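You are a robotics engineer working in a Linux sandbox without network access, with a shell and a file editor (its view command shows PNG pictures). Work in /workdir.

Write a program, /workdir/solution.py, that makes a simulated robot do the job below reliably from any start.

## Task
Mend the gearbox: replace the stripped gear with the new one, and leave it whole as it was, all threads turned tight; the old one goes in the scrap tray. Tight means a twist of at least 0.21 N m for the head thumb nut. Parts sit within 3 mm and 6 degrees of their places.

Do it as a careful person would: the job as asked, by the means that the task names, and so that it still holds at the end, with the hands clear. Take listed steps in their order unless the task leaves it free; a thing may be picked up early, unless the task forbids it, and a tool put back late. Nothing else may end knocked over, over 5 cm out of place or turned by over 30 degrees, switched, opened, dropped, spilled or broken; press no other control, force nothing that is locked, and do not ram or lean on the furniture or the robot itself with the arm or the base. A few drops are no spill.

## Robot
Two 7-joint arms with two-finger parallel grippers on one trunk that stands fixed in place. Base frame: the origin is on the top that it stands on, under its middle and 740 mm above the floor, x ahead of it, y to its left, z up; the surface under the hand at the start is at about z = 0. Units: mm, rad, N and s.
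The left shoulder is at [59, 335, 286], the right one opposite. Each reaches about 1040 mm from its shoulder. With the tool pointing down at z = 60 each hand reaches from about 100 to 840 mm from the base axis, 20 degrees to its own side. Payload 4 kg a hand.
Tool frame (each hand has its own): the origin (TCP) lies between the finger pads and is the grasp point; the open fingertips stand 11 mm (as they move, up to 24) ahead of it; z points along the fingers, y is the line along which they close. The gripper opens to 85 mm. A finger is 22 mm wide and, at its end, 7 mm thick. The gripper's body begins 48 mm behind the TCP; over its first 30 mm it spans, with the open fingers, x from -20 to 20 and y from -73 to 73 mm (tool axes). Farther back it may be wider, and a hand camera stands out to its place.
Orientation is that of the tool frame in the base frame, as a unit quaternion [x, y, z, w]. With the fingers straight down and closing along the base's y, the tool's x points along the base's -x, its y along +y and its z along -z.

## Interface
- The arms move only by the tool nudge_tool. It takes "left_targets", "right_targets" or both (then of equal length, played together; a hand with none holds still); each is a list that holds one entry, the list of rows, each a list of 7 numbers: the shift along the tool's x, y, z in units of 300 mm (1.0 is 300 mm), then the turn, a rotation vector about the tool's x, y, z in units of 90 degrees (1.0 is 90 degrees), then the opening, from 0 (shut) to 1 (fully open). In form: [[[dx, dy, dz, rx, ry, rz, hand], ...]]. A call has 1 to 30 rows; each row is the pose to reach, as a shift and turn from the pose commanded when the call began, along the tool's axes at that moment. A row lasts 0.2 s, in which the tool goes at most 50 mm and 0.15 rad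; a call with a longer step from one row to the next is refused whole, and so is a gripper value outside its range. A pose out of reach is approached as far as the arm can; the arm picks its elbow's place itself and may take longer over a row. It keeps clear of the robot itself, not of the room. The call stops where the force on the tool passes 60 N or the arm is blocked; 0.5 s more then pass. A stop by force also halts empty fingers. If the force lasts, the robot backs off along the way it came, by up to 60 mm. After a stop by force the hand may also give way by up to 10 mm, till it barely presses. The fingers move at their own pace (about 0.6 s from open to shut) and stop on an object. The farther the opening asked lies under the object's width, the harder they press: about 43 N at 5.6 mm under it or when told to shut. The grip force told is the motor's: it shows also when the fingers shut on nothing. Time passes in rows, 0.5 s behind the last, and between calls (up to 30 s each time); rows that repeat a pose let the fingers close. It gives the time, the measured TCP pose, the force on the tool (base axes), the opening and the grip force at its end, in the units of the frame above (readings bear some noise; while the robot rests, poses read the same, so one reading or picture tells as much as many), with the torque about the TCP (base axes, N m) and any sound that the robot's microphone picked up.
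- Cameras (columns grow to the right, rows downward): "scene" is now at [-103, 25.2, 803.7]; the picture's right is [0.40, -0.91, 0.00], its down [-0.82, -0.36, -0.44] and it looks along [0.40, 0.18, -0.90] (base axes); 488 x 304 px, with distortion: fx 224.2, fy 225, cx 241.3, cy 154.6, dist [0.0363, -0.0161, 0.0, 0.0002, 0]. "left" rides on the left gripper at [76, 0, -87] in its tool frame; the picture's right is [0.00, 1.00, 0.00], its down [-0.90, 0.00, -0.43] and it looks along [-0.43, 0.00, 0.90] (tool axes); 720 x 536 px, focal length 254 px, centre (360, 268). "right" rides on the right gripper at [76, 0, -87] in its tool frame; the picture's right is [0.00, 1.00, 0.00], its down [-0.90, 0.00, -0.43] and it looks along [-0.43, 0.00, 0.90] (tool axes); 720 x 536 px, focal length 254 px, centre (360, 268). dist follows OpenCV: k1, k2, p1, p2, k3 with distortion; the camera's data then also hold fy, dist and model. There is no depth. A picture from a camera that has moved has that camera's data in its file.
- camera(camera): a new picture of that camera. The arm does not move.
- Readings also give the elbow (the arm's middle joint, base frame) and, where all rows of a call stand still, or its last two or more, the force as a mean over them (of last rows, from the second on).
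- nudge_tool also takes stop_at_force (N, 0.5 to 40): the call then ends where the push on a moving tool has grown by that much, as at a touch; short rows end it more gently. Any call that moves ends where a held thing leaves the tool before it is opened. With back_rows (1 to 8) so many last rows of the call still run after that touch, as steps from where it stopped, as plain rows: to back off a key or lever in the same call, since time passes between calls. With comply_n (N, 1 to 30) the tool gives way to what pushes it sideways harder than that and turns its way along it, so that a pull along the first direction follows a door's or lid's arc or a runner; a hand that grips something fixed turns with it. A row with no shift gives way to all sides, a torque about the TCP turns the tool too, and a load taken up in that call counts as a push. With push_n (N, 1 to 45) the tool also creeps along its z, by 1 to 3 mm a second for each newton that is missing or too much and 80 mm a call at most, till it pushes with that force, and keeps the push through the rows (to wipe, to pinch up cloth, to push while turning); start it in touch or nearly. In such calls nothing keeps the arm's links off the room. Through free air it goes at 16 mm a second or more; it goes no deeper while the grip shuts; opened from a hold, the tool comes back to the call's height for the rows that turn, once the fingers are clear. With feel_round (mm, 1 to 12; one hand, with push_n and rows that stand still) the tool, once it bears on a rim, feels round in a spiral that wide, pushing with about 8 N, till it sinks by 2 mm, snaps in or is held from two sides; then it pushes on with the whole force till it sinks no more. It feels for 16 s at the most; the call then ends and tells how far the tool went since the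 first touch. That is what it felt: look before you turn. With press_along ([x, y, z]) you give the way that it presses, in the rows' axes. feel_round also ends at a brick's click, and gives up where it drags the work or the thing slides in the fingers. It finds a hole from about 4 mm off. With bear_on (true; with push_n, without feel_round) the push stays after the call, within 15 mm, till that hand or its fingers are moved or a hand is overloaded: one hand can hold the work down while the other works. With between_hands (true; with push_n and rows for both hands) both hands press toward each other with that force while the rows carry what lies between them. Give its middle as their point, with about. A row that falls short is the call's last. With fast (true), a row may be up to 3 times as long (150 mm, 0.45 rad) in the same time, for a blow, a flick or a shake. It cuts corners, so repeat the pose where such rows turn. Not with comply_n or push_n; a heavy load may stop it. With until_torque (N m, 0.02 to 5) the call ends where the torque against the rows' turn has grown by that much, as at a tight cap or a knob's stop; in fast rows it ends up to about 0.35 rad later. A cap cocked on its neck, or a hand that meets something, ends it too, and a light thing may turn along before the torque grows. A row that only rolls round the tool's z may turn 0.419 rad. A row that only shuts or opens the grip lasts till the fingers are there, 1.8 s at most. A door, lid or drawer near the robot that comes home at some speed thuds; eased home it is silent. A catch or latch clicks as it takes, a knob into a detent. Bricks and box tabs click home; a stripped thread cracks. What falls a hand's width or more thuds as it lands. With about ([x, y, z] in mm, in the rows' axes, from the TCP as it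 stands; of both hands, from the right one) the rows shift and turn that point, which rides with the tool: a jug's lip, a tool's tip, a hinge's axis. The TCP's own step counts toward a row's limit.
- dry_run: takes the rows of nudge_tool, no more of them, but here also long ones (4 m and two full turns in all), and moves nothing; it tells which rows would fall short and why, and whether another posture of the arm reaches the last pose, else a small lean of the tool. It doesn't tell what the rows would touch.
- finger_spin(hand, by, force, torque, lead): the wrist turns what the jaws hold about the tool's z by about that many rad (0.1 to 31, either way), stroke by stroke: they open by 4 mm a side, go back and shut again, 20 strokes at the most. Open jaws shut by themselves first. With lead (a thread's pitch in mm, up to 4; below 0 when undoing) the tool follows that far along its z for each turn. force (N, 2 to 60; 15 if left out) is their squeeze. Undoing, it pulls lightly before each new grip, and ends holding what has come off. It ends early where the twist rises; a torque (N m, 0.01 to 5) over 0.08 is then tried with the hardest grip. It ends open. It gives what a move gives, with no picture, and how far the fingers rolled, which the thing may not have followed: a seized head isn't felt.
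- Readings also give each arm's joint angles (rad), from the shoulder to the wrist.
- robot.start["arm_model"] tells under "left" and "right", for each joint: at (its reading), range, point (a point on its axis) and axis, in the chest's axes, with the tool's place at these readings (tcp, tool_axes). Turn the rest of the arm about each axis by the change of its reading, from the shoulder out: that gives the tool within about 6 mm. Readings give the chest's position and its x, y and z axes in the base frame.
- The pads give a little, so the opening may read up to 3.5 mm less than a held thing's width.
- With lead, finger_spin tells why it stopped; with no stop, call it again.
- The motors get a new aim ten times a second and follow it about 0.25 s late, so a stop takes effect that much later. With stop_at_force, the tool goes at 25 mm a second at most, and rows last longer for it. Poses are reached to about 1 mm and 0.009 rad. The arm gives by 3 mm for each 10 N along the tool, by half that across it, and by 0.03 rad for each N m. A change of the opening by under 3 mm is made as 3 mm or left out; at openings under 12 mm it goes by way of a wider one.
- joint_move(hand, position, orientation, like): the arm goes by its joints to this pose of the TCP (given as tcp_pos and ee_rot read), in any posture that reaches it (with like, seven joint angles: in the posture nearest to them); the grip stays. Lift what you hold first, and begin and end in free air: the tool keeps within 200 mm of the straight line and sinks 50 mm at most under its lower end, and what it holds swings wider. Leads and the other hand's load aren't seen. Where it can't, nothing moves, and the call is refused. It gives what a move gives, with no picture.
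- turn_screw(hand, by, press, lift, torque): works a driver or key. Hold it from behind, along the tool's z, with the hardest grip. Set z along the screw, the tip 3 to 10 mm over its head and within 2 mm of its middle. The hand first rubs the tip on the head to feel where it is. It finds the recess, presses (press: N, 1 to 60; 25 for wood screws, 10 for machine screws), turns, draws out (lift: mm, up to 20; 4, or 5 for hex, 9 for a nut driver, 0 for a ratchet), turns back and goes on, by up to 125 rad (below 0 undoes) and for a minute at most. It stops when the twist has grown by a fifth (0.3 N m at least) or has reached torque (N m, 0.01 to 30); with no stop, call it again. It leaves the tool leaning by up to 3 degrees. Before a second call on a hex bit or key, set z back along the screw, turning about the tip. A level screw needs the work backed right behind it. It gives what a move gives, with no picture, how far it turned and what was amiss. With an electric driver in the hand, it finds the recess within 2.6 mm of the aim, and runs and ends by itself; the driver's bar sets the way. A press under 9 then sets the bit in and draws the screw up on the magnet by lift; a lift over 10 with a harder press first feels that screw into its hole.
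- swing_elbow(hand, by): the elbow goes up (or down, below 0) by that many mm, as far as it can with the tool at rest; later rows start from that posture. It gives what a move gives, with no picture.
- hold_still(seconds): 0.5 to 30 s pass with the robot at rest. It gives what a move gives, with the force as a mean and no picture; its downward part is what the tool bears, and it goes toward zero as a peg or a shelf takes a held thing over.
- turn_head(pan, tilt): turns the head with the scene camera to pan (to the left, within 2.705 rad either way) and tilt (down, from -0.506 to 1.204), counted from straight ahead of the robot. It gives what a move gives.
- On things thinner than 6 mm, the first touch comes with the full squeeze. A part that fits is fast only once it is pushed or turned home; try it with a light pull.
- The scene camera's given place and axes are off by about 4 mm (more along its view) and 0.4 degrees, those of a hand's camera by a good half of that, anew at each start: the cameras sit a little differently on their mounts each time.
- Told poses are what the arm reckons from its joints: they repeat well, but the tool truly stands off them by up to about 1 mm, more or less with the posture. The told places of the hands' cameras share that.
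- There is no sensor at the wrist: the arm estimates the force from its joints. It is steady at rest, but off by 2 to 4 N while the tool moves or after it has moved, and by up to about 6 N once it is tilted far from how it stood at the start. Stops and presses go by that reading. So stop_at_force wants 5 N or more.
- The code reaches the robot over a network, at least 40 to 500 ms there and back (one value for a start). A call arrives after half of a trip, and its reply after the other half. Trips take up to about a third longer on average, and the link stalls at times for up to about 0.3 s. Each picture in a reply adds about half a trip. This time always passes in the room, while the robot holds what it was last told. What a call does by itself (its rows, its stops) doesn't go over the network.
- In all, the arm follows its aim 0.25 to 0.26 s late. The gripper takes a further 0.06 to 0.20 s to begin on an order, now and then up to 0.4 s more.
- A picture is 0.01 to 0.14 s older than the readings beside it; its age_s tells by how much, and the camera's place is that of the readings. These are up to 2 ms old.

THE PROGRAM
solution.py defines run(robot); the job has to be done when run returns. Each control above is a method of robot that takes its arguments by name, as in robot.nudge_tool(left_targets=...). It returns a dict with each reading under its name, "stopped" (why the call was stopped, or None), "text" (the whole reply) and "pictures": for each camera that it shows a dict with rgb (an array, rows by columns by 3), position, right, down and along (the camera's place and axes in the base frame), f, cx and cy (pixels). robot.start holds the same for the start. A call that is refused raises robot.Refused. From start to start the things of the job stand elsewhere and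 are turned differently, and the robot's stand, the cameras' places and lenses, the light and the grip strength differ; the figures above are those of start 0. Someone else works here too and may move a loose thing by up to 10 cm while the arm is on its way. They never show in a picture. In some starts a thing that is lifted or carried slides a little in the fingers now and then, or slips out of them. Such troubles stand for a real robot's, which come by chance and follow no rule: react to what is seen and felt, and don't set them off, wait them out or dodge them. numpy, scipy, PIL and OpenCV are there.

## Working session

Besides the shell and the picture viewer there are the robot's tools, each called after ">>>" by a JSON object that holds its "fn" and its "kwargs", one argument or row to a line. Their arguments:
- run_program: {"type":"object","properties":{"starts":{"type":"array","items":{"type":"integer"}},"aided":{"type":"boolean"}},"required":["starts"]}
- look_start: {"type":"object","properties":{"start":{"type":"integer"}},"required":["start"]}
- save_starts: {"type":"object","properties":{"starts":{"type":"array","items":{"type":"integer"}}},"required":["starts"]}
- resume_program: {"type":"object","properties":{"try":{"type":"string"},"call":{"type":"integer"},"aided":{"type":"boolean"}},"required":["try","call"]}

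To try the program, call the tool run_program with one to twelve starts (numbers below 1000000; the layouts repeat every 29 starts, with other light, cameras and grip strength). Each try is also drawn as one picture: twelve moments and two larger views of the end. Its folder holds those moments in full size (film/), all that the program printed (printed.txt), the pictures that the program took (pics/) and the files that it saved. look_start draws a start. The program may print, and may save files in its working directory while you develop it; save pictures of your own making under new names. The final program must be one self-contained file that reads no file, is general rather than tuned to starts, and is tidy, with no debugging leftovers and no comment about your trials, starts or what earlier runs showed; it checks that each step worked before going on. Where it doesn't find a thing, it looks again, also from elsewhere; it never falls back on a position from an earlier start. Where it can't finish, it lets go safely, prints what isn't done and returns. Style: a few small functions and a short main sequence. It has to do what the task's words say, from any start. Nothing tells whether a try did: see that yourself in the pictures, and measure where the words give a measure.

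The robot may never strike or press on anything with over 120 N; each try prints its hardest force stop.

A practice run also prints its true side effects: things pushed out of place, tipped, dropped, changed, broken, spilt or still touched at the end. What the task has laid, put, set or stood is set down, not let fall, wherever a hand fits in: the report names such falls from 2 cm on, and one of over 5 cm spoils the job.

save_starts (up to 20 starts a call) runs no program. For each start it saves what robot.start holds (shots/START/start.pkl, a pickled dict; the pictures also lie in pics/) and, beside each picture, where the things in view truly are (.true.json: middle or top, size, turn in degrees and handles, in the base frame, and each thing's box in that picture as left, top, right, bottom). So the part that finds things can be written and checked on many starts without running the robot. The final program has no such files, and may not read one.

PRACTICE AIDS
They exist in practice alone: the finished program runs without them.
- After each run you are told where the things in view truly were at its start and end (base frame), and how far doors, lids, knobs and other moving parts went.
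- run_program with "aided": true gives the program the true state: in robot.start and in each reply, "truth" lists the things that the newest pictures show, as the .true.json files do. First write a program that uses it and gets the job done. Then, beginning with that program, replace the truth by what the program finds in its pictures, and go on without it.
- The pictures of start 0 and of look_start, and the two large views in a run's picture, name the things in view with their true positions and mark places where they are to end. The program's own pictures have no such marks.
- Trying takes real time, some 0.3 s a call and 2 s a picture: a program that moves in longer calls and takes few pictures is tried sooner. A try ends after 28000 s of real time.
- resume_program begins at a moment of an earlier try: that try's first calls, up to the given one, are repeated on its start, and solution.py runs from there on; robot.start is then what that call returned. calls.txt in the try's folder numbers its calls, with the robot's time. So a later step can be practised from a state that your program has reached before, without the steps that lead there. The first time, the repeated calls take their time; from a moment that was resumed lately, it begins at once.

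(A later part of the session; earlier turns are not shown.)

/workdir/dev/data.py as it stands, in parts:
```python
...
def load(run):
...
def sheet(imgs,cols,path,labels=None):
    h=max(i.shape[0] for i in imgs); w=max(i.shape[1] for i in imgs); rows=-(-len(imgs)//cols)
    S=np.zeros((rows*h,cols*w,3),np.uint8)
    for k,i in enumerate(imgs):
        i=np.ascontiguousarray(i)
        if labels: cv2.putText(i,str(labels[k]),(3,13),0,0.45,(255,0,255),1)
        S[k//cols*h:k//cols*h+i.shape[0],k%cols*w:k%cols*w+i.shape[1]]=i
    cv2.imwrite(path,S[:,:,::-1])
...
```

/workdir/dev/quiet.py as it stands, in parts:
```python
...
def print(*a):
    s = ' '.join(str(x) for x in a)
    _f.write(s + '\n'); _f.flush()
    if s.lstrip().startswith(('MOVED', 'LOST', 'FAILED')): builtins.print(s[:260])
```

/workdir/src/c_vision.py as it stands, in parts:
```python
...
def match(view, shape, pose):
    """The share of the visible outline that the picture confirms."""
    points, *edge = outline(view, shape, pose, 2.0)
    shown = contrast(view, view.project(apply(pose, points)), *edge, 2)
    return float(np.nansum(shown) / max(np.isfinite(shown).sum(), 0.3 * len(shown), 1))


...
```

```bash
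cd /workdir; head -c 6000 runs/017_start33/printed.txt; ls runs/017_start33 runs/015_start39 runs/015_start39/* | head -80; cat /tmp/t2.py /tmp/t6.py; cat tab.py
```

```text
[0.281, 0.234, 0.485, 1.396, -0.108, 1.538, -2.946] [0.661, 0.204, -0.026, 1.255, 0.005, 1.682, 2.456]
clock: 6.7
left_tcp_pos: [467.6, 362.5, 374.3]
left_ee_rot: [0.0, 1.0, 0.0, 0.0]
left_wrist_force: [0.0, -0.6, 0.4]
left_wrist_torque: [0.1, 0.0, 0.01]
left_gripper_width: 85.2
left_gripper_force: 0.0
left_joint angles: [0.281, 0.234, 0.485, 1.396, -0.108, 1.538, -2.946]
left_elbow: [158.1, 307.9, 695.0]
right_tcp_pos: [330.0, -479.7, 430.1]
right_ee_rot: [-0.001, 1.0, -0.002, -0.002]
right_wrist_force: [-0.6, 1.6, 1.1]
right_wrist_torque: [-0.27, -0.35, -0.14]
right_gripper_width: 85.2
right_gripper_force: 0.1
right_joint angles: [-1.669, 0.476, -1.854, 1.449, 0.473, 1.813, 3.044]
right_elbow
[0.08, -0.089, 0.049, 1.963, -0.41, 1.421, 1.977] [279.8 199.6 330. ]
-60 {'stopped': None, 'text': 'every row is in reach', 'every row is in reach': '', 'truth': [{'name': 'new gear', 'centre': [167.0, 193.0, 12.0], 'size': [83.0, 83.0, 23.0], 'yaw': 156.0, 'tilt': 0, 'foot_top_z': [0.0, 23.0]}, {'name': 'bearing block', 'centre': [315.0, -90.0, 62.0], 'size': [128.0, 30.0, 12.0], 'yaw': -90.0, 'tilt': 0, 'foot_top_z': [56.0, 68.0]}, {'name': 'swash plate', 'centre': [310.0, -90.0, 91.0], 'size': [62.0, 58.0, 18.0], 'yaw': -90.0, 'tilt': 0, 'foot_top_z': [82.0, 100.0]}, {'name': 'rotor head', 'centre': [315.0, -90.0, 115.0], 'size': [134.0, 30.0, 30.0], 'yaw': -90.0, 'tilt': 0, 'foot_top_z': [100.0, 130.0]}, {'name': 'head thumb nut', 'centre': [315.0, -90.0, 136.0], 'size': [32.0, 32.0, 13.0], 'yaw': -90.0, 'tilt': 0, 'foot_top_z': [130.0, 143.0]}, {'name': 'stripped gear', 'centre': [315.0, -90.0, 44.0], 'size':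 [83.0, 83.0, 23.0], 'yaw': -90.0, 'tilt': 0, 'foot_top_z': [32.0, 55.0]}, {'name': 'scrap tray', 'top': [315.0, 352.0, 4.0], 'size': [120.0, 120.0], 'yaw': -87.0}, {'name': 'blue tool box lid', 'centre': [623.0, -445.0, 270.0], 'handles': [[703.0, -511.0, 273.0]], 'moves': 'turns', 'axis': [-0.42, -0.91, 0.0], 'pivot': [538.0, -405.0, 230.0], 'now': -0.0, 'shut_open': [0.0, 100.0]}, {'name': 'leaflet', 'centre': [527.0, 138.0, 133.0], 'size': [420.0, 193.0, 265.0], 'yaw': -86.0, 'tilt': 0, 'foot_top_z': [0.0, 265.0]}, {'name': 'scrap tray', 'centre': [315.0, 352.0, 13.0], 'size': [130.0, 130.0, 26.0], 'yaw': -87.0, 'tilt': 0, 'foot_top_z': [0.0, 26.0]}, {'name': 'folded orange t-shirt', 'centre': [320.0, -473.0, 31.0], 'size': [215.0, 244.0, 21.0], 'yaw': -89.0, 'tilt': 0, 'foot_top_z': [21.0, 41.0]}, {'name': 'tail rotor', 'centre': [620.0, 124.0, 541.0], 'moves': 'turns', 'axis': [0.0, 1.0, 0.0], 'pivot': [629.0, 125.0, 568.0], 'now': -0.0, 'shut_open': [0.0, 360.0]}, {'name': 'folded orange t-shirt', 'centre': [328.0, -468.0, 10.0], 'size': [215.0, 244.0, 21.0], 'yaw': -91.0, 'tilt': 0, 'foot_top_z': [-2.0, 22.0]}, {'name': 'blue tool box', 'centre': [631.0, -448.0, 115.0], 'size': [260.0, 200.0, 230.0], 'yaw': 65.0, 'tilt': 0, 'foot_top_z': [0.0, 230.0]}]}
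0 {'stopped': None, 'text': 'every row is in reach', 'every row is in reach': '', 'truth': [{'name': 'new gear', 'centre': [167.0, 193.0, 12.0], 'size': [83.0, 83.0, 23.0], 'yaw': 156.0, 'tilt': 0, 'foot_top_z': [0.0, 23.0]}, {'name': 'bearing block', 'centre': [315.0, -90.0, 62.0], 'size': [128.0, 30.0, 12.0], 'yaw': -90.0, 'tilt': 0, 'foot_top_z': [56.0, 68.0]}, {'name': 'swash plate', 'centre': [310.0, -90.0, 91.0], 'size': [62.0, 58.0, 18.0], 'yaw': -90.0, 'tilt': 0, 'foot_top_z': [82.0, 100.0]}, {'name': 'rotor head', 'centre': [315.0, -90.0, 115.0], 'size': [134.0, 30.0, 30.0], 'yaw': -90.0, 'tilt': 0, 'foot_top_z': [100.0, 130.0]}, {'name': 'head thumb nut', 'centre': [315.0, -90.0, 136.0], 'size': [32.0, 32.0, 13.0], 'yaw': -90.0, 'tilt': 0, 'foot_top_z': [130.0, 143.0]}, {'name': 'stripped gear', 'centre': [315.0, -90.0, 44.0], 'size': [83.0, 83.0, 23.0], 'yaw': -90.0, 'tilt': 0, 'foot_top_z': [32.0, 55.0]}, {'name': 'scrap tray', 'top': [315.0, 352.0, 4.0], 'size': [120.0, 120.0], 'yaw': -87.0}, {'name': 'blue tool box lid', 'centre': [623.0, -445.0, 270.0], 'handles': [[703.0, -511.0, 273.0]], 'moves': 'turns', 'axis': [-0.42, -0.91, 0.0], 'pivot': [538.0, -405.0, 230.0], 'now': -0.0, 'shut_open': [0.0, 100.0]}, {'name': 'leaflet', 'centre': [527.0, 138.0, 133.0], 'size': [420.0, 193.0, 265.0], 'yaw': -86.0, 'tilt': 0, 'foot_top_z': [0.0, 265.0]}, {'name': 'scrap tray', 'centre': [315.0, 352.0, 13.0], 'size': [130.0, 130.0, 26.0], 'yaw': -87.0, 'tilt': 0, 'foot_top_z': [0.0, 26.0]}, {'name': 'folded orange t-shirt', 'centre': [320.0, -473.0, 31.0], 'size': [215.0, 244.0, 21.0], 'yaw': -89.0, 'tilt': 0, 'foot_top_z': [21.0, 41.0]}, {'name': 'tail rotor', 'centre': [620.0, 124.0, 541.0], 'moves': 'turns', 'axis': [0.0, 1.0, 0.0], 'pivot': [629.0, 125.0, 568.0],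 'now': -0.0, 'shut_open': [0.0, 360.0]}, {'name': 'folded orange t-shirt', 'centre': [328.0, -468.0, 10.0], 'size': [215.0, 244.0, 21.0], 'yaw': -91.0, 'tilt': 0, 'foot_top_z': [-2.0, 22.0]}, {'name': 'blue tool box', 'centre': [631.0, -448.0, 115.0], 'size': [260.0, 200.0, 230.0], 'yaw': 65.0, 'tilt': 0, 'foot_top_z': [0.0, 230.0]}]}
90 {'stopped': None, 'text': 'left hand would fall short: row 1, 2 (row 1: joint 4 at its end (1 is at the shoulder); short by 128.0 mm and 0.157 rad; no clear posture reaches the last pose from here)', 'left hand would fall short': 'row 1, 2 (row 1: joint 4 at its end (1 is at the shoulder); short by 128.0 mm and 0.157 rad; no clear posture reaches the last pose from here)', 'truth': [{'name': 'new gear', 'centre': [167.0, 193.0, 12.0], 'size': [83.0, 83.0, 23.0], 'yaw': 156.0, 'tilt': 0, 'foot_top_z': [0.0, 23.0]}, {'name': 'bearing block', 'centre': [315.0, -90.0, 62.0], 'size': [128.0, 30.0, 12.0], 'yaw': -90.0, 'tilt': 0, 'foot_top_z': [56.0, 68.0]}, {'name': 'swash plate', 'centre': [310.0, -90.0, 91.0], 'size': [62.0, 58.0, 18.0], 'yaw': -90.0, 'tilt': 0, 'foot_top_z': [82.0, 100.0]}, {'name': 'rotor head', 'centre': [315.0, -90.0, 115.0], 'size': [134.0, 30.0, 30.0], 'yaw': -90.0, 'tilt': 0, 'foot_top_z': [100.0, 130.0]}, {'naruns/015_start39/calls.txt
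runs/015_start39/film.png
runs/015_start39/log.pkl
runs/015_start39/printed.txt
runs/015_start39/solution.py
runs/015_start39/verbose.txt

runs/015_start39:
calls.txt
film
film.png
log.pkl
pics
printed.txt
solution.py
verbose.txt

runs/015_start39/film:
00_0s.png
01_10s.png
02_31s.png
03_43s.png
04_55s.png
05_73s.png
06_85s.png
07_104s.png
08_121s.png
09_136s.png
10_164s.png
11_170s.png

runs/015_start39/pics:
000_left.json
000_left.png
000_right.json
000_right.png
000_scene.json
000_scene.png
003_scene.json
003_scene.png
005_left.json
005_left.png
008_left.json
008_left.png
010_left.json
010_left.png
013_left.json
013_left.png
015_left.json
015_left.png
018_left.json
018_left.png
074_left.json
074_left.png
077_left.json
077_left.png
081_left.json
081_left.png
084_left.json
084_left.png
088_left.json
088_left.png
090_left.json
090_left.png
094_left.json
094_left.png
097_left.json
097_left.png
099_left.json
099_left.png
101_left.json
101_left.png
102_scene.json
102_scene.png

runs/017_start33:
calls.txt
film
film.png
pics
exec(open('/workdir/dev/vt.py').read())
np.set_printoptions(precision=2,suppress=True,linewidth=200)
GB=PLATE+sum([placed(SH[k],shift(z=SEAT[k])) for k in SEAT],[])
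import pickle
out={}
for r in RUNS:
    D=load(r); M=np.array(D[3]['truth']['nut']['centre'][:2]); T0=shift(*M,0)@turn(z=-90)
    t=time.time()
    V=[view(D[i]) for i in (3,4,5,6)]
    T,mount=refine(V,GB,shift(1,-1,1)@T0@turn(z=1),(5,5,5,0,0,3),(2,2,3,.3,.3,.3))
    print(r,'M err',T[:3,3]-T0[:3,3],round(yaw_of(T),2),'mount',mount[:3,3],rotvec(mount),'match',np.array([match(v,GB,T) for v in V]),round(time.time()-t,2))
    out[r]=(T,mount)
    s=''
    for d in D:
        if d['tag'] in('near','mounted') and d['name']!='nut':
            k=d['name']; P=truepose(d,k)
            if P[2,3]<20: continue
            P[2,3]=SEAT.get(k,32); v=view(d,mount)
            Q,_=refine([v],SH[k],P,(3,3,3,0,0,5*(k in('rotor','block','swash'))))
            if r in RUNS[:3]: print('    ',d['tag'],k,Q[:3,3]-T[:3,3]-[0,0,P[2,3]],round(yaw_of(Q)-yaw_of(P),1),round(match(v,SH[k],Q),2))
pickle.dump(out,open('/tmp/cal.pkl','wb'))
exec(open('/workdir/dev/vt.py').read())
np.set_printoptions(precision=2,suppress=True,linewidth=200)
GB=PLATE+sum([placed(SH[k],shift(z=SEAT[k])) for k in SEAT],[])
TRAY=[box('red',65,65,0,26)]
for r in RUNS:
    D=load(r); s=r
    for name,sh,per,views in (('nut',GB,180,(1,2)),('new',SH['new'],0,(1,)),('tray',TRAY,90,(1,))):
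        for i in views:
            d=D[i]; v=view(d); t=time.time()
            c=shift(280,0 if i==1 else -150,0)
            sc,P=scan(v,sh,[c@turn(z=y) for y in range(0,per or 1,10)],450,5)
            sc2,P=scan(v,sh,[P@turn(z=y) for y in ((-8,-4,0,4,8) if per else (0,))],25,2)
            Q,_=refine([v],sh,P,(5,5,0,0,0,5*(per>0)))
            tr=d['truth'].get(name)
            s+=f" | {name}{i} {sc:.2f} {sc2:.2f} m{match(v,sh,Q):.2f} e{np.linalg.norm(Q[:2,3]-tr['centre'][:2]) if tr else -1:.0f} {wrap(yaw_of(Q)-tr['yaw'],per) if per and tr else 0:.0f} t{time.time()-t:.1f}"
    print(s)
import json,glob,pickle,sys
for s in range(29):
    T={}
    for c in ['scene','left','right']:
        try:
            for t in json.load(open(f'shots/{s}/pics/000_{c}.true.json'))['things']:
                if 'centre' in t: T[t['name']]=t
        except Exception as e: pass
    try: d=pickle.load(open(f'shots/{s}/start.pkl','rb'))
    except: continue
    print(s, d['left_tcp_pos'], d['right_tcp_pos'], d['head pan, tilt'], d['chest position'])
    print('   ', '; '.join(f"{k}:{[int(x) for x in v['centre']]} {v.get('yaw')}" for k,v in sorted(T.items()) if k not in('tail rotor','blue tool box lid')))
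```

View /workdir/start0/pics/000_scene.png

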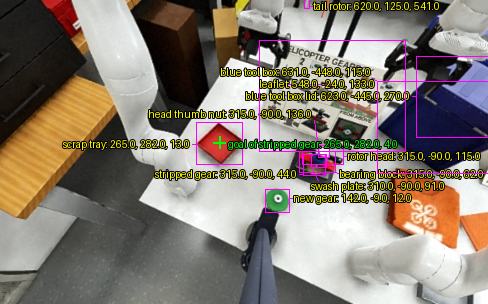

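View /workdir/start0/pics/000_left.png

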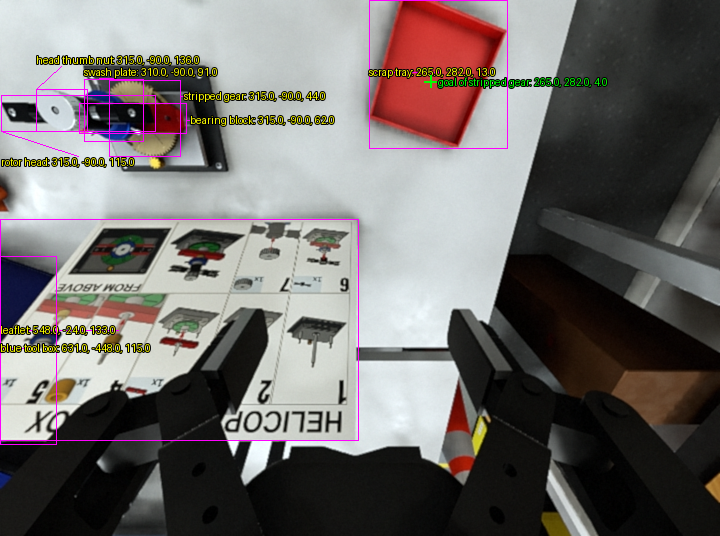

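```bash
cd /workdir; python3 tab.py | sed -e 's/bearing block[^;]*;//; s/rotor head[^;]*;//; s/swash plate[^;]*;//; s/stripped gear[^;]*;//; s/shaft collar[^;]*;//; s/blue tool box[^;]*;//; s/folded orange t-shirt/T/; s/head thumb nut/M/; s/scrap tray/tray/' | cut -c1-200
```

```text
0 [419.3, 188.6, 331.0] [421.6, -183.8, 384.8] [0.417, 1.119] [-0.1, 0.1, 285.9]
      M:[315, -90, 136] -90.0; leaflet:[548, -24, 133] -90.0; new gear:[142, -9, 12] 178.0;  tray:[265, 282, 13] 164.0;  swash plate:[310, -90, 91] -90.0
1 [417.6, 192.2, 328.0] [403.4, -221.0, 379.9] [0.255, 1.19] [0.1, -0.1, 285.9]
      M:[265, -140, 136] -90.0; leaflet:[503, -84, 133] -82.0; new gear:[116, 78, 12] -72.0;  tray:[221, 270, 13] -95.0;  swash plate:[260, -140, 91] -90.0
2 [331.1, 179.0, 386.6] [349.6, -136.6, 407.6] [0.56, 1.073] [0.1, 0.0, 285.7]
     M:[315, -90, 136] -90.0; leaflet:[516, 22, 133] -77.0; new gear:[193, 65, 12] 178.0;  tray:[253, 325, 13] -127.0;  swash plate:[310, -90, 91] -90.0
3 [428.8, 165.5, 360.0] [362.2, -101.1, 412.0] [0.346, 1.201] [0.1, 0.1, 286.0]
     M:[315, -90, 136] -90.0; leaflet:[512, -36, 133] -84.0; new gear:[166, -13, 12] 51.0;  tray:[219, 324, 13] -64.0;  swash plate:[310, -90, 91] -90.0
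4 [403.3, 220.6, 341.1] [373.2, -47.2, 339.3] [0.073, 1.066] [0.1, 0.1, 285.8]
     M:[315, -90, 136] -90.0; leaflet:[527, 138, 133] -86.0; new gear:[167, 193, 12] 156.0;  tray:[315, 352, 13] -87.0;  swash plate:[310, -90, 91] -90.0
5 [467.2, 277.9, 320.0] [426.8, -171.3, 371.7] [0.232, 1.201] [0.0, -0.0, 285.9]
      M:[265, -90, 136] -90.0; leaflet:[492, -8, 133] -91.0; new gear:[158, 120, 12] -50.0;  tray:[241, 279, 13] -95.0;  swash plate:[260, -90, 91] -90.0
6 [357.4, 116.7, 397.3] [422.4, -181.5, 360.0] [0.182, 1.129] [-0.1, -0.3, 286.0]
     M:[315, -140, 136] -90.0; leaflet:[556, -64, 133] -81.0; new gear:[172, 34, 12] -131.0;  tray:[288, 285, 13] -73.0;  swash plate:[310, -140, 91] -90.0
7 [433.9, 153.2, 333.4] [423.5, -179.7, 346.7] [-0.079, 1.082] [0.0, -0.1, 285.8]
      M:[265, -140, 136] -90.0; leaflet:[535, -75, 133] -86.0; new gear:[195, 69, 12] -61.0;  tray:[248, 261, 13] -95.0;  swash plate:[260, -140, 91] -90.0
8 [438.3, 138.8, 343.7] [332.2, -176.8, 395.0] [0.279, 1.121] [-0.0, -0.1, 285.8]
     M:[265, -140, 136] -90.0; leaflet:[544, -92, 133] -96.0; new gear:[234, 67, 12] 27.0;  tray:[257, 293, 13] -110.0;  swash plate:[260, -140, 91] -90.0
9 [443.9, 121.7, 331.4] [330.3, -180.4, 420.4] [-0.044, 1.121] [-0.2, 0.1, 285.8]
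     M:[265, -140, 136] -90.0; leaflet:[517, 24, 133] -87.0; new gear:[237, 63, 12] 94.0;  tray:[288, 229, 13] 29.0;  swash plate:[260, -140, 91] -90.0
10 [455.5, 296.4, 328.5] [433.4, -152.5, 353.5] [0.173, 1.091] [-0.0, -0.1, 285.8]
      M:[315, -90, 136] -90.0; leaflet:[530, -12, 133] -84.0; new gear:[245, 86, 12] 96.0;  tray:[299, 307, 13] 41.0;  swash plate:[310, -90, 91] -90.0
11 [351.8, 132.5, 381.1] [394.7, -235.0, 366.9] [-0.005, 1.117] [-0.2, 0.0, 285.6]
      T:[320, -523, 31] -89.0; M:[315, -140, 136] -90.0; leaflet:[568, -105, 133] -94.0; new gear:[216, 14, 12] 74.0;  tray:[326, 263, 13] -81.0;  swash plate:[310, -140, 91] -90.0
12 [348.4, 141.3, 408.6] [321.6, -195.3, 419.4] [0.061, 1.147] [0.1, 0.1, 285.7]
     M:[265, -140, 136] -90.0; leaflet:[543, -92, 133] -86.0; new gear:[212, 51, 12] -76.0;  tray:[245, 278, 13] -66.0;  swash plate:[260, -140, 91] -90.0
13 [419.8, 187.3, 334.5] [418.4, -191.8, 369.2] [0.421, 1.148] [-0.2, 0.1, 285.6]
      M:[265, -140, 136] -90.0; leaflet:[553, -14, 133] -93.0; new gear:[256, 74, 12] 149.0;  tray:[227, 286, 13] -85.0;  swash plate:[260, -140, 91] -90.0
14 [425.7, 174.6, 373.0] [437.5, -141.6, 319.5] [0.136, 1.178] [0.1, 0.0, 285.9]
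      M:[315, -90, 136] -90.0; leaflet:[548, -27, 133] -99.0; new gear:[161, -18, 12] 36.0;  tray:[205, 278, 13] -85.0;  swash plate:[310, -90, 91] -90.0
15 [429.8, 163.1, 342.7] [341.1, -158.8, 395.8] [0.246, 1.133] [-0.1, 0.0, 285.8]
     M:[265, -140, 136] -90.0; leaflet:[480, -64, 133] -99.0; new gear:[141, 47, 12] 8.0;  tray:[341, 256, 13] -108.0;  swash plate:[260, -140, 91] -90.0
16 [365.6, 87.1, 411.2] [407.9, -212.2, 382.0] [-0.377, 1.201] [-0.2, 0.1, 285.8]
      M:[265, -140, 136] -90.0; leaflet:[519, -25, 133] -97.0; new gear:[116, 214, 12] -145.0;   swash plate:[260, -140, 91] -90.0
17 [461.9, 286.0, 362.2] [443.0, -124.1, 341.1] [0.216, 1.127] [0.1, 0.1, 285.6]
      M:[315, -90, 136] -90.0; leaflet:[538, 15, 133] -82.0; new gear:[165, 130, 12] -138.0;  tray:[240, 301, 13] -77.0;  swash plate:[310, -90, 91] -90.0
18 [359.0, 111.8, 415.2] [342.9, -153.3, 421.0] [0.178, 1.11] [-0.0, -0.1, 285.8]
     M:[265, -140, 136] -90.0; leaflet:[522, -36, 133] -87.0; new gear:[214, 59, 12] 177.0;  tray:[301, 248, 13] 117.0;  swash plate:[260, -140, 91] -90.0
19 [335.8, 168.6, 377.1] [411.0, -208.1, 389.2] [-0.183, 1.201] [0.0, 0.2, 285.9]
      M:[315, -90, 136] -90.0; leaflet:[580, -29, 133] -93.0; new gear:[150, 31, 12] 77.0;  tray:[346, 269, 13] -39.0;  swash plate:[310, -90, 91] -90.0
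20 [343.4, 152.2, 397.9] [329.7, -181.1, 413.6] [0.002, 1.129] [-0.0, 0.2, 285.8]
     M:[315, -140, 136] -90.0; leaflet:[548, -50, 133] -80.0; new gear:[249, 116, 12] -177.0;  tray:[409, 270, 13] -105.0;  swash plate:[310, -140, 91] -90.0
21 [362.5, 101.0, 392.4] [374.1, -267.6, 371.0] [-0.086, 1.169] [-0.0, 0.0, 285.8]
      T:[279, -518, 10] -91.0; M:[265, -140, 136] -90.0; leaflet:[549, -15, 133] -95.0; new gear:[231, 13, 12] 25.0;  tray:[201, 181, 13] -172.0;  swash plate:[260, -140, 91] -90.0
22 [421.1, 184.4, 327.5] [338.4, -163.5, 427.7] [-0.093, 1.094] [0.0, -0.0, 285.6]
     M:[265, -140, 136] -90.0; leaflet:[555, -80, 133] -90.0; new gear:[250, 57, 12] -179.0;  tray:[397, 270, 13] -80.0;  swash plate:[260, -140, 91] -90.0
23 [343.9, 151.7, 410.1] [408.2, -211.6, 365.0] [0.138, 1.201] [0.0, -0.0, 285.7]
      M:[265, -140, 136] -90.0; leaflet:[534, -29, 133] -94.0; new gear:[254, 78, 12] -10.0;  tray:[253, 282, 13] -53.0;  swash plate:[260, -140, 91] -90.0
24 [330.0, 180.0, 383.8] [367.0, -79.3, 358.8] [0.506, 1.201] [-0.0, -0.0, 285.8]
     M:[315, -90, 136] -90.0; leaflet:[585, 52, 133] -92.0; new gear:[396, 221, 12] -137.0;  tray:[219, 294, 13] -102.0;  swash plate:[310, -90, 91] -90.0
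25 [333.9, 173.0, 425.9] [352.7, -130.6, 422.8] [0.267, 1.129] [-0.1, -0.1, 285.7]
     M:[265, -90, 136] -90.0; leaflet:[502, -23, 133] -81.0; new gear:[213, 75, 12] 130.0;   swash plate:[260, -90, 91] -90.0
26 [357.8, 115.2, 412.0] [434.6, -150.2, 334.1] [0.058, 1.148] [0.0, 0.2, 285.7]
      M:[265, -140, 136] -90.0; leaflet:[498, -43, 133] -90.0; new gear:[212, 100, 12] -27.0;   swash plate:[260, -140, 91] -90.0
27 [482.2, 250.9, 330.4] [344.0, -154.0, 427.5] [0.489, 1.021] [0.1, -0.1, 285.8]
     M:[315, -90, 136] -90.0; leaflet:[554, 105, 133] -82.0; new gear:[251, 88, 12] -119.0;  tray:[234, 291, 13] 158.0;  swash plate:[310, -90, 91] -90.0
28 [323.7, 191.2, 384.3] [367.2, -83.4, 407.6] [0.351, 1.061] [0.1, 0.1, 285.8]
     M:[315, -90, 136] -90.0; leaflet:[516, 8, 133] -82.0; new gear:[293, 164, 12] 117.0;  tray:[347, 352, 13] -86.0;  swash plate:[310, -90, 91] -90.0
```

```bash
cd /workdir; cat > /tmp/v.py <<'E'
import sys; sys.path.insert(0,'/workdir/dev')
from data import *
D=load('015_start38')
print([(i,d['tag'],d['name']) for i,d in enumerate(D)])
sheet([D[i]['rgb'] for i in (1,2,3,5)],2,'/workdir/m.png')
E
python3 /tmp/v.py
```

```text
[(0, 'survey', None), (1, 'survey', None), (2, 'survey', None), (3, 'cal', None), (4, 'cal', None), (5, 'cal', None), (6, 'cal', None), (7, 'lifted', 'nut'), (8, 'carried', 'nut'), (9, 'put', 'nut'), (10, 'left', 'nut'), (11, 'over', 'rotor'), (12, 'near', 'rotor'), (13, 'shut', 'rotor'), (14, 'lifted', 'rotor'), (15, 'carried', 'rotor'), (16, 'put', 'rotor'), (17, 'left', 'rotor'), (18, 'over', 'swash'), (19, 'near', 'swash'), (20, 'shut', 'swash'), (21, 'lifted', 'swash'), (22, 'carried', 'swash'), (23, 'put', 'swash'), (24, 'left', 'swash'), (25, 'over', 'collar'), (26, 'near', 'collar'), (27, 'shut', 'collar'), (28, 'lifted',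 'collar'), (29, 'carried', 'collar'), (30, 'put', 'collar'), (31, 'left', 'collar'), (32, 'over', 'block'), (33, 'near', 'block'), (34, 'shut', 'block'), (35, 'lifted', 'block'), (36, 'carried', 'block'), (37, 'put', 'block'), (38, 'left', 'block'), (39, 'over', 'old'), (40, 'near', 'old'), (41, 'shut', 'old'), (42, 'lifted', 'old'), (43, 'over tray', 'tray'), (44, 'carried', 'old'), (45, 'put', 'old'), (46, 'left', 'old'), (47, 'over', 'new'), (48, 'near', 'new'), (49, 'shut', 'new'), (50, 'lifted', 'new'), (51, 'above', 'new'), (52, 'down', 'new'), (53, 'mounted', 'new'), (54, 'over', 'block'), (55, 'near', 'block'), (56, 'shut', 'block'), (57, 'lifted', 'block'), (58, 'above', 'block'), (59, 'down', 'block'), (60, 'mounted', 'block'), (61, 'over', 'collar'), (62, 'near', 'collar'), (63, 'shut', 'collar'), (64, 'lifted', 'collar'), (65, 'above', 'collar'), (66, 'down', 'collar'), (67, 'mounted', 'collar'), (68, 'over', 'swash'), (69, 'near', 'swash'), (70, 'shut', 'swash'), (71, 'lifted', 'swash'), (72, 'above', 'swash'), (73, 'down', 'swash'), (74, 'mounted', 'swash'), (75, 'over', 'rotor'), (76, 'near', 'rotor'), (77, 'shut', 'rotor'), (78, 'lifted', 'rotor'), (79, 'above', 'rotor'), (80, 'down', 'rotor'), (81, 'mounted', 'rotor'), (82, 'over', 'nut'), (83, 'near', 'nut'), (84, 'shut', 'nut'), (85, 'lifted', 'nut'), (86, 'above', 'nut'), (87, 'down', 'nut'), (88, 'spun', 'nut'), (89, 'spun', 'nut'), (90, 'spun', 'nut'), (91, 'end', 'nut')]
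```

View /workdir/m.png

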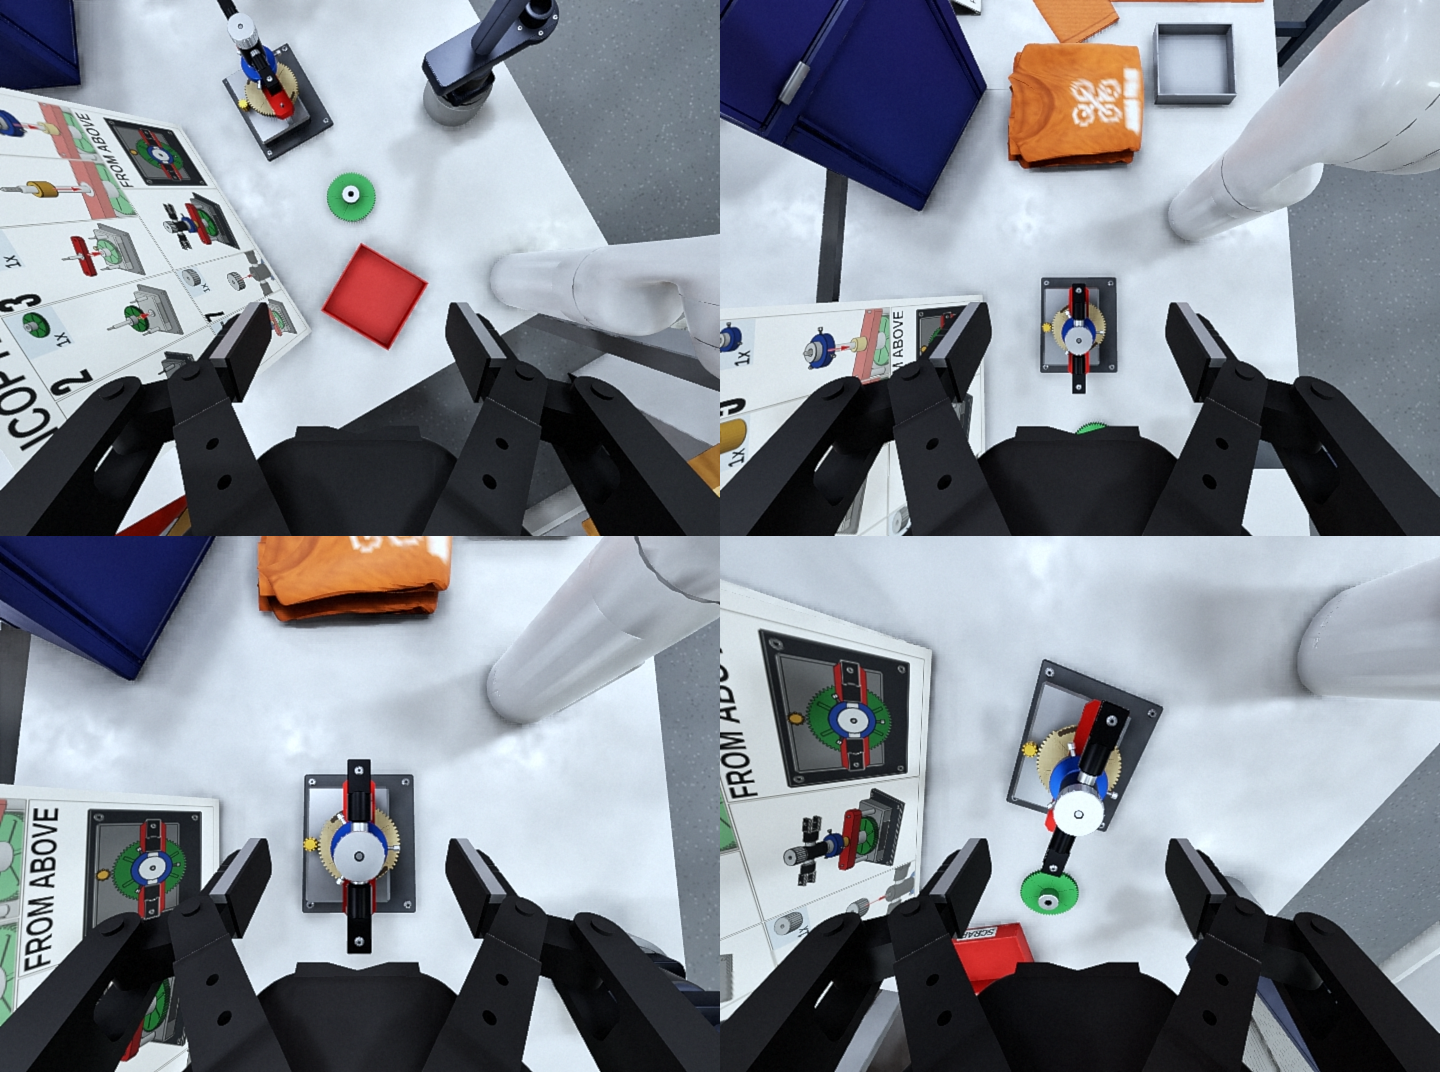

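```bash
cd /workdir; python3 - <<'E'
import re,glob,collections,numpy as np
E=collections.defaultdict(list)
for f in glob.glob('runs/015_start*/verbose.txt'):
    for l in open(f):
        m=re.match(r'(\w*) l t \S+ pos \[(.*?)\] err \[(.*?)\] \[(.*?)\]',l)
        if m: E[m[1]].append([float(x) for x in (m[3]+' '+m[4]).split()])
np.set_printoptions(precision=2,suppress=True,linewidth=200)
for k,v in E.items():
    v=np.array(v); print(k,len(v),'mean',v.mean(0),'sd',v.std(0),'max',np.abs(v).max(0))
# slides
for f in sorted(glob.glob('runs/015_start*/verbose.txt')):
    ref=None
    for l in open(f):
        m=re.match(r'\s+(\w+) (\w+) t (\S+) at \[(.*?)\] (\S+) tilt (\S+) in hand \[(.*?)\] w (\S+)',l)
        if not m: continue
        v=np.array([float(x) for x in m[7].split()]); y=float(m[5]); t=float(m[6])
        if m[1]=='shut': ref=(m[2],v,y)
        elif ref and ref[0]==m[2] and m[1] in('lifted','carried','above','put','down'):
            if np.abs(v-ref[1]).max()>1.8 or t>1 or (m[2] in('block','rotor','swash') and abs(y-ref[2])>1.5): print(f[9:16],m[1],m[2],m[3],(v-ref[1]).round(1),y-ref[2],'tilt',t,'w',m[8]); ref=(m[2],v,y)
E
```

```text
cal 36 mean [ 0.05 -0.08  0.   -0.01 -0.07 -0.09] sd [0.38 0.34 0.32 0.15 0.12 0.15] max [0.9 1.3 0.9 0.3 0.3 0.3]
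undo 100 mean [-0.04 -0.05  0.76 -0.36 -0.18 -1.26] sd [ 0.39  0.45  0.38  1.29  1.27 14.11] max [  1.    1.5   2.   13.1  12.8 141.6]
pull 100 mean [-0.04 -0.03 -0.   -0.32 -0.19 -1.29] sd [ 0.43  0.55  0.18  1.33  1.27 14.13] max [  1.5   3.3   1.2  13.5  12.7 141.8]
back 12 mean [ 0.09 -0.14  0.11  0.05 -0.05  0.16] sd [0.27 0.32 0.39 0.11 0.13 0.1 ] max [0.6 0.9 0.9 0.2 0.2 0.3]
carried 62 mean [-0.05 -0.38 -0.23  0.05 -0.01  0.03] sd [0.43 0.45 0.4  0.13 0.1  0.15] max [0.9 1.3 1.2 0.3 0.2 0.3]
put 60 mean [ 0.25 -0.72  0.   -0.02 -0.02  0.01] sd [0.42 0.41 0.   0.14 0.1  0.14] max [1.2 1.7 0.  0.4 0.2 0.3]
at 107 mean [ 0.01 -0.46 -0.19  0.01  0.01 -0.03] sd [0.43 0.42 0.36 0.13 0.11 0.14] max [1.1 1.5 1.1 0.3 0.2 0.3]
up 51 mean [-0.01 -0.27  0.15  0.02 -0.02 -0.07] sd [0.33 0.3  0.45 0.13 0.1  0.13] max [0.9 1.  1.3 0.3 0.2 0.3]
down 55 mean [ 0.07 -0.69  0.07 -0.05 -0.02 -0.05] sd [0.55 0.4  0.48 0.14 0.11 0.13] max [1.4 1.6 3.6 0.3 0.3 0.3]
spin 27 mean [0. 0. 0. 0. 0. 0.] sd [0. 0. 0. 0. 0. 0.] max [0. 0. 0. 0. 0. 0.]
LOST 3 mean [0. 0. 0. 0. 0. 0.] sd [0. 0. 0. 0. 0. 0.] max [0. 0. 0. 0. 0. 0.]
start37 lifted old 238.3 [ 0.1 -0.1 58.5] 0.0 tilt 0.0 w 9.9
start38 above swash 341.6 [ 0.3 -1.2  0.2] 6.0 tilt 1.0 w 27.6
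start39 carried rotor 166.2 [-21.5  38.6 147.3] 8.0 tilt 94.0 w 0.0
start54 down swash 419.7 [-0.4 -0.3  1.1] -7.0 tilt 1.0 w 27.6
start54 above rotor 441.6 [-1.3  0.1  1.8] -4.0 tilt 0.0 w 30.0
start55 lifted old 245.6 [-0.6  0.3  0.8] -5.0 tilt 2.0 w 28.1
start55 carried old 249.6 [-1.   0.5  0.1] -40.0 tilt 2.0 w 27.8
```

```bash
cd /workdir; grep -E "^(spin|down|up|put) " runs/015_start38/verbose.txt | cut -c1-330 | tail -22; python3 - <<'E'
import pickle
d=pickle.load(open('/workdir/shots/0/start.pkl','rb'))
print(d['arm_model']['left'])
E
```

```text
put l t 140.6 pos [ 340.2 -270.9   24.2] err [ 0.2 -0.9  0. ] [ 0.2 -0.   0.2] F [-0.1  0.6  1.4] T [-0.05  0.19  0.  ] w 29.6 33.5 q [ 1.34  1.16  0.59  0.91 -0.58  1.21  0.71] ["stopped in row 8 (left hand): the force on the tool changed by as much as was asked; the commanded pose now lies on the row's line, as far along as th
up l t 155.8 pos [ 265.2 -132.3  182.7] err [ 0.2 -0.4  0. ] [ 0.   0.1 -0.2] F [-0.1  1.2 -1.5] T [-0.14 -0.03 -0.17] w 30.0 33.5 q [ 1.16  0.37  0.23  2.01 -0.9   0.49  1.37] []
put l t 162.3 pos [ 276.  -313.    32.5] err [ 1.  -1.1  0. ] [ 0.   0.1 -0.2] F [1.7 2.5 0.2] T [-0.27  0.04 -0.2 ] w 30.0 33.6 q [ 1.22  0.92  0.11  1.54 -0.98  0.35  1.28] ["stopped in row 8 (left hand): the force on the tool changed by as much as was asked; the commanded pose now lies on the row's line, as far along as the t
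up l t 178.0 pos [ 265.1 -133.5  187.5] err [ 0.1 -0.2  0.7] [ 0.  -0.  -0.2] F [ 2.1  1.2 -1.5] T [-0.29  0.18 -0.28] w 28.0 33.9 q [ 1.18  0.37  0.27  2.   -0.9   0.51  1.36] []
put l t 184.2 pos [ 145.7 -284.8   36.4] err [ 0.7 -1.5  0. ] [ 0.1  0.1 -0. ] F [1.9 3.7 1.4] T [-0.51  0.11 -0.23] w 28.0 34.1 q [ 1.32  0.82 -0.1   1.78 -0.89  0.04  1.08] ["stopped in row 8 (left hand): the force on the tool changed by as much as was asked; the commanded pose now lies on the row's line, as far along as the t
up l t 200.0 pos [ 265.4 -131.7  177.4] err [ 0.4 -0.1 -0.3] [ 0.1  0.1 -0. ] F [-0.1  1.6 -0.1] T [-0.2  -0.11 -0.1 ] w 22.0 33.6 q [ 1.12  0.38  0.19  2.02 -0.9   0.46  1.38] []
put l t 205.9 pos [ 145.3 -203.    27.5] err [ 0.3 -1.4  0. ] [ 0.1  0.1 -0. ] F [ 0.4  1.4 -0.7] T [-0.32 -0.08 -0.16] w 22.0 33.7 q [ 0.98  0.84 -0.53  2.05 -0.86 -0.3   1.22] ["stopped in row 8 (left hand): the force on the tool changed by as much as was asked; the commanded pose now lies on the row's line, as far along as th
up l t 222.3 pos [ 265.2 -132.7  176.9] err [ 0.2 -0.8  0. ] [ 0.1  0.  -0.2] F [ 1.2  2.2 -1. ] T [-0.44  0.05 -0.13] w 30.0 34.3 q [ 1.11  0.38  0.17  2.02 -0.9   0.46  1.37] []
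put l t 228.6 pos [ 210.5 -313.2   26.8] err [ 0.5 -1.3  0. ] [ 0.1  0.2 -0.1] F [0.3 2.5 0.1] T [-0.26 -0.06 -0.04] w 30.0 33.8 q [ 1.26  0.89 -0.    1.62 -0.89  0.2   1.15] ["stopped in row 8 (left hand): the force on the tool changed by as much as was asked; the commanded pose now lies on the row's line, as far along as the t
up l t 246.8 pos [ 265.2 -132.1  185.5] err [ 0.2 -0.3 -0.3] [ 0.1  0.2 -0.1] F [ 2.   1.5 -1.1] T [-0.16  0.08 -0.26] w 28.0 34.0 q [ 1.11  0.37  0.17  2.01 -0.85  0.48  1.32] []
put l t 255.3 pos [292.6 235.2  39.7] err [ 0.5 -0.9  0. ] [-0.2  0.1 -0.1] F [0.6 2.  0.1] T [-0.42 -0.04 -0.07] w 28.0 33.8 q [-0.18  0.67 -0.06  2.31 -0.69  0.62  2.87] ["stopped in row 9 (left hand): the force on the tool changed by as much as was asked; the commanded pose now lies on the row's line, as far along as the tool
down l t 280.6 pos [ 265.3 -131.7   67.4] err [ 0.3 -0.9  3.6] [-0.3 -0.1 -0.1] F [-0.6  2.2  5.2] T [-0.22 -0.01 -0.15] w 28.0 34.2 q [ 0.58  0.72 -0.57  2.1  -0.92 -0.08  1.57] []
down l t 304.1 pos [ 264.5 -133.3   83.1] err [ 0.5 -0.4  0. ] [-0.1 -0.1  0. ] F [-0.4  0.8  0. ] T [-0.26 -0.15 -0.05] w 30.0 34.2 q [ 0.64  0.66 -0.48  2.09 -0.89  0.    1.49] ["stopped in row 25 (left hand): the force on the tool changed by as much as was asked; the commanded pose now lies on the row's line, as far along as 
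down l t 325.9 pos [ 264.6 -132.4   95.5] err [ 0.6 -0.8  0. ] [-0.3 -0.3 -0. ] F [1.2 1.  0. ] T [-0.2  -0.01 -0.21] w 22.0 34.0 q [ 0.67  0.61 -0.44  2.09 -0.83  0.05  1.42] ["stopped in row 22 (left hand): the force on the tool changed by as much as was asked; the commanded pose now lies on the row's line, as far along as the
down l t 347.4 pos [ 264.7 -133.9  119.4] err [ 0.7 -1.1  0. ] [ 0.1 -0.1  0. ] F [1.2 1.  0.2] T [-0.25  0.1  -0.16] w 27.6 33.4 q [ 0.74  0.54 -0.34  2.07 -0.76  0.16  1.32] ["stopped in row 19 (left hand): the force on the tool changed by as much as was asked; the commanded pose now lies on the row's line, as far along as the
down l t 368.4 pos [ 265.1 -132.9  132.7] err [ 0.1 -1.   0. ] [ 0.  -0.  -0.2] F [0.4 1.3 0.5] T [-0.13 -0.01 -0.14] w 30.0 33.9 q [ 0.76  0.5  -0.3   2.06 -0.72  0.2   1.25] ["stopped in row 14 (left hand): the force on the tool changed by as much as was asked; the commanded pose now lies on the row's line, as far along as the
down l t 388.4 pos [ 264.9 -140.6  160.2] err [ 0.9 -1.6  0. ] [-0.3 -0.2  0.1] F [1.3 0.4 2. ] T [-0.09  0.2  -0.07] w 29.6 33.8 q [ 1.32  0.61  0.27  1.5  -0.18  1.04  0.56] ["stopped in row 6 (left hand): the force on the tool changed by as much as was asked; the commanded pose now lies on the row's line, as far along as the 
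spin l t 450.8 pos [ 264.9 -139.3  159. ] err [0. 0. 0.] [0. 0. 0.] F [-2.1  0.   0.6] T [-0.03 -0.23 -0.16] w 44.8 0.0 q [ 0.61  0.87 -1.06  1.47  0.78  1.26  2.97] ['fingers rolled: 15.708', 'strokes: 6']
spin l t 522.9 pos [ 264.9 -139.3  156. ] err [0. 0. 0.] [0. 0. 0.] F [0.7 2.4 0.3] T [-0.3   0.17 -0.03] w 44.8 0.0 q [ 0.61  0.89 -1.08  1.47  0.81  1.28  2.95] ['fingers rolled: 15.708', 'strokes: 6']
spin l t 572.1 pos [ 264.6 -140.5  155.5] err [0. 0. 0.] [0. 0. 0.] F [0.2 1.2 0.1] T [-0.16  0.07 -0.02] w 44.8 0.1 q [ 0.9   0.67 -0.44  1.48  0.32  1.06  0.64] ['fingers rolled: 6.51', 'strokes: 5', 'stopped: the twist at the wrist rose to the torque asked for']
{'at': [-0.17017, 0.24766, -0.69639, 1.55823, 0.1604, 1.39207, 2.60281], 'range': [[-3.05433, 3.05433], [-2.19911, 2.19911], [-3.05433, 3.05433], [0.03491, 2.53073], [-3.05433, 3.05433], [-2.04204, 2.04204], [-3.05433, 3.05433]], 'point': [[60.0, 330.0, -128.3], [59.1, 335.3, 0.0], [108.8, 350.3, 204.0], [156.6, 353.6, 409.0], [329.5, 242.7, 373.3], [418.9, 189.0, 354.7], [419.1, 188.7, 187.2]], 'axis': [[0.0, 0.0, -1.0], [-0.1694, 0.9855, 0.0], [0.2416, 0.0415, 0.9695], [0.4829, 0.8614, -0.1572], [0.8446, -0.5056, -0.1759], [0.5136, 0.858, 0.0], [0.0017, -0.001, -1.0]], 'slides': [False, False, False, False, False, False, False], 'tcp': [419.4, 188.5, 45.2], 'tool_axes': [[-1.0, 0.0005, -0.0017], [0.0005, 1.0, -0.001], [0.0017, -0.001, -1.0]]}
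```

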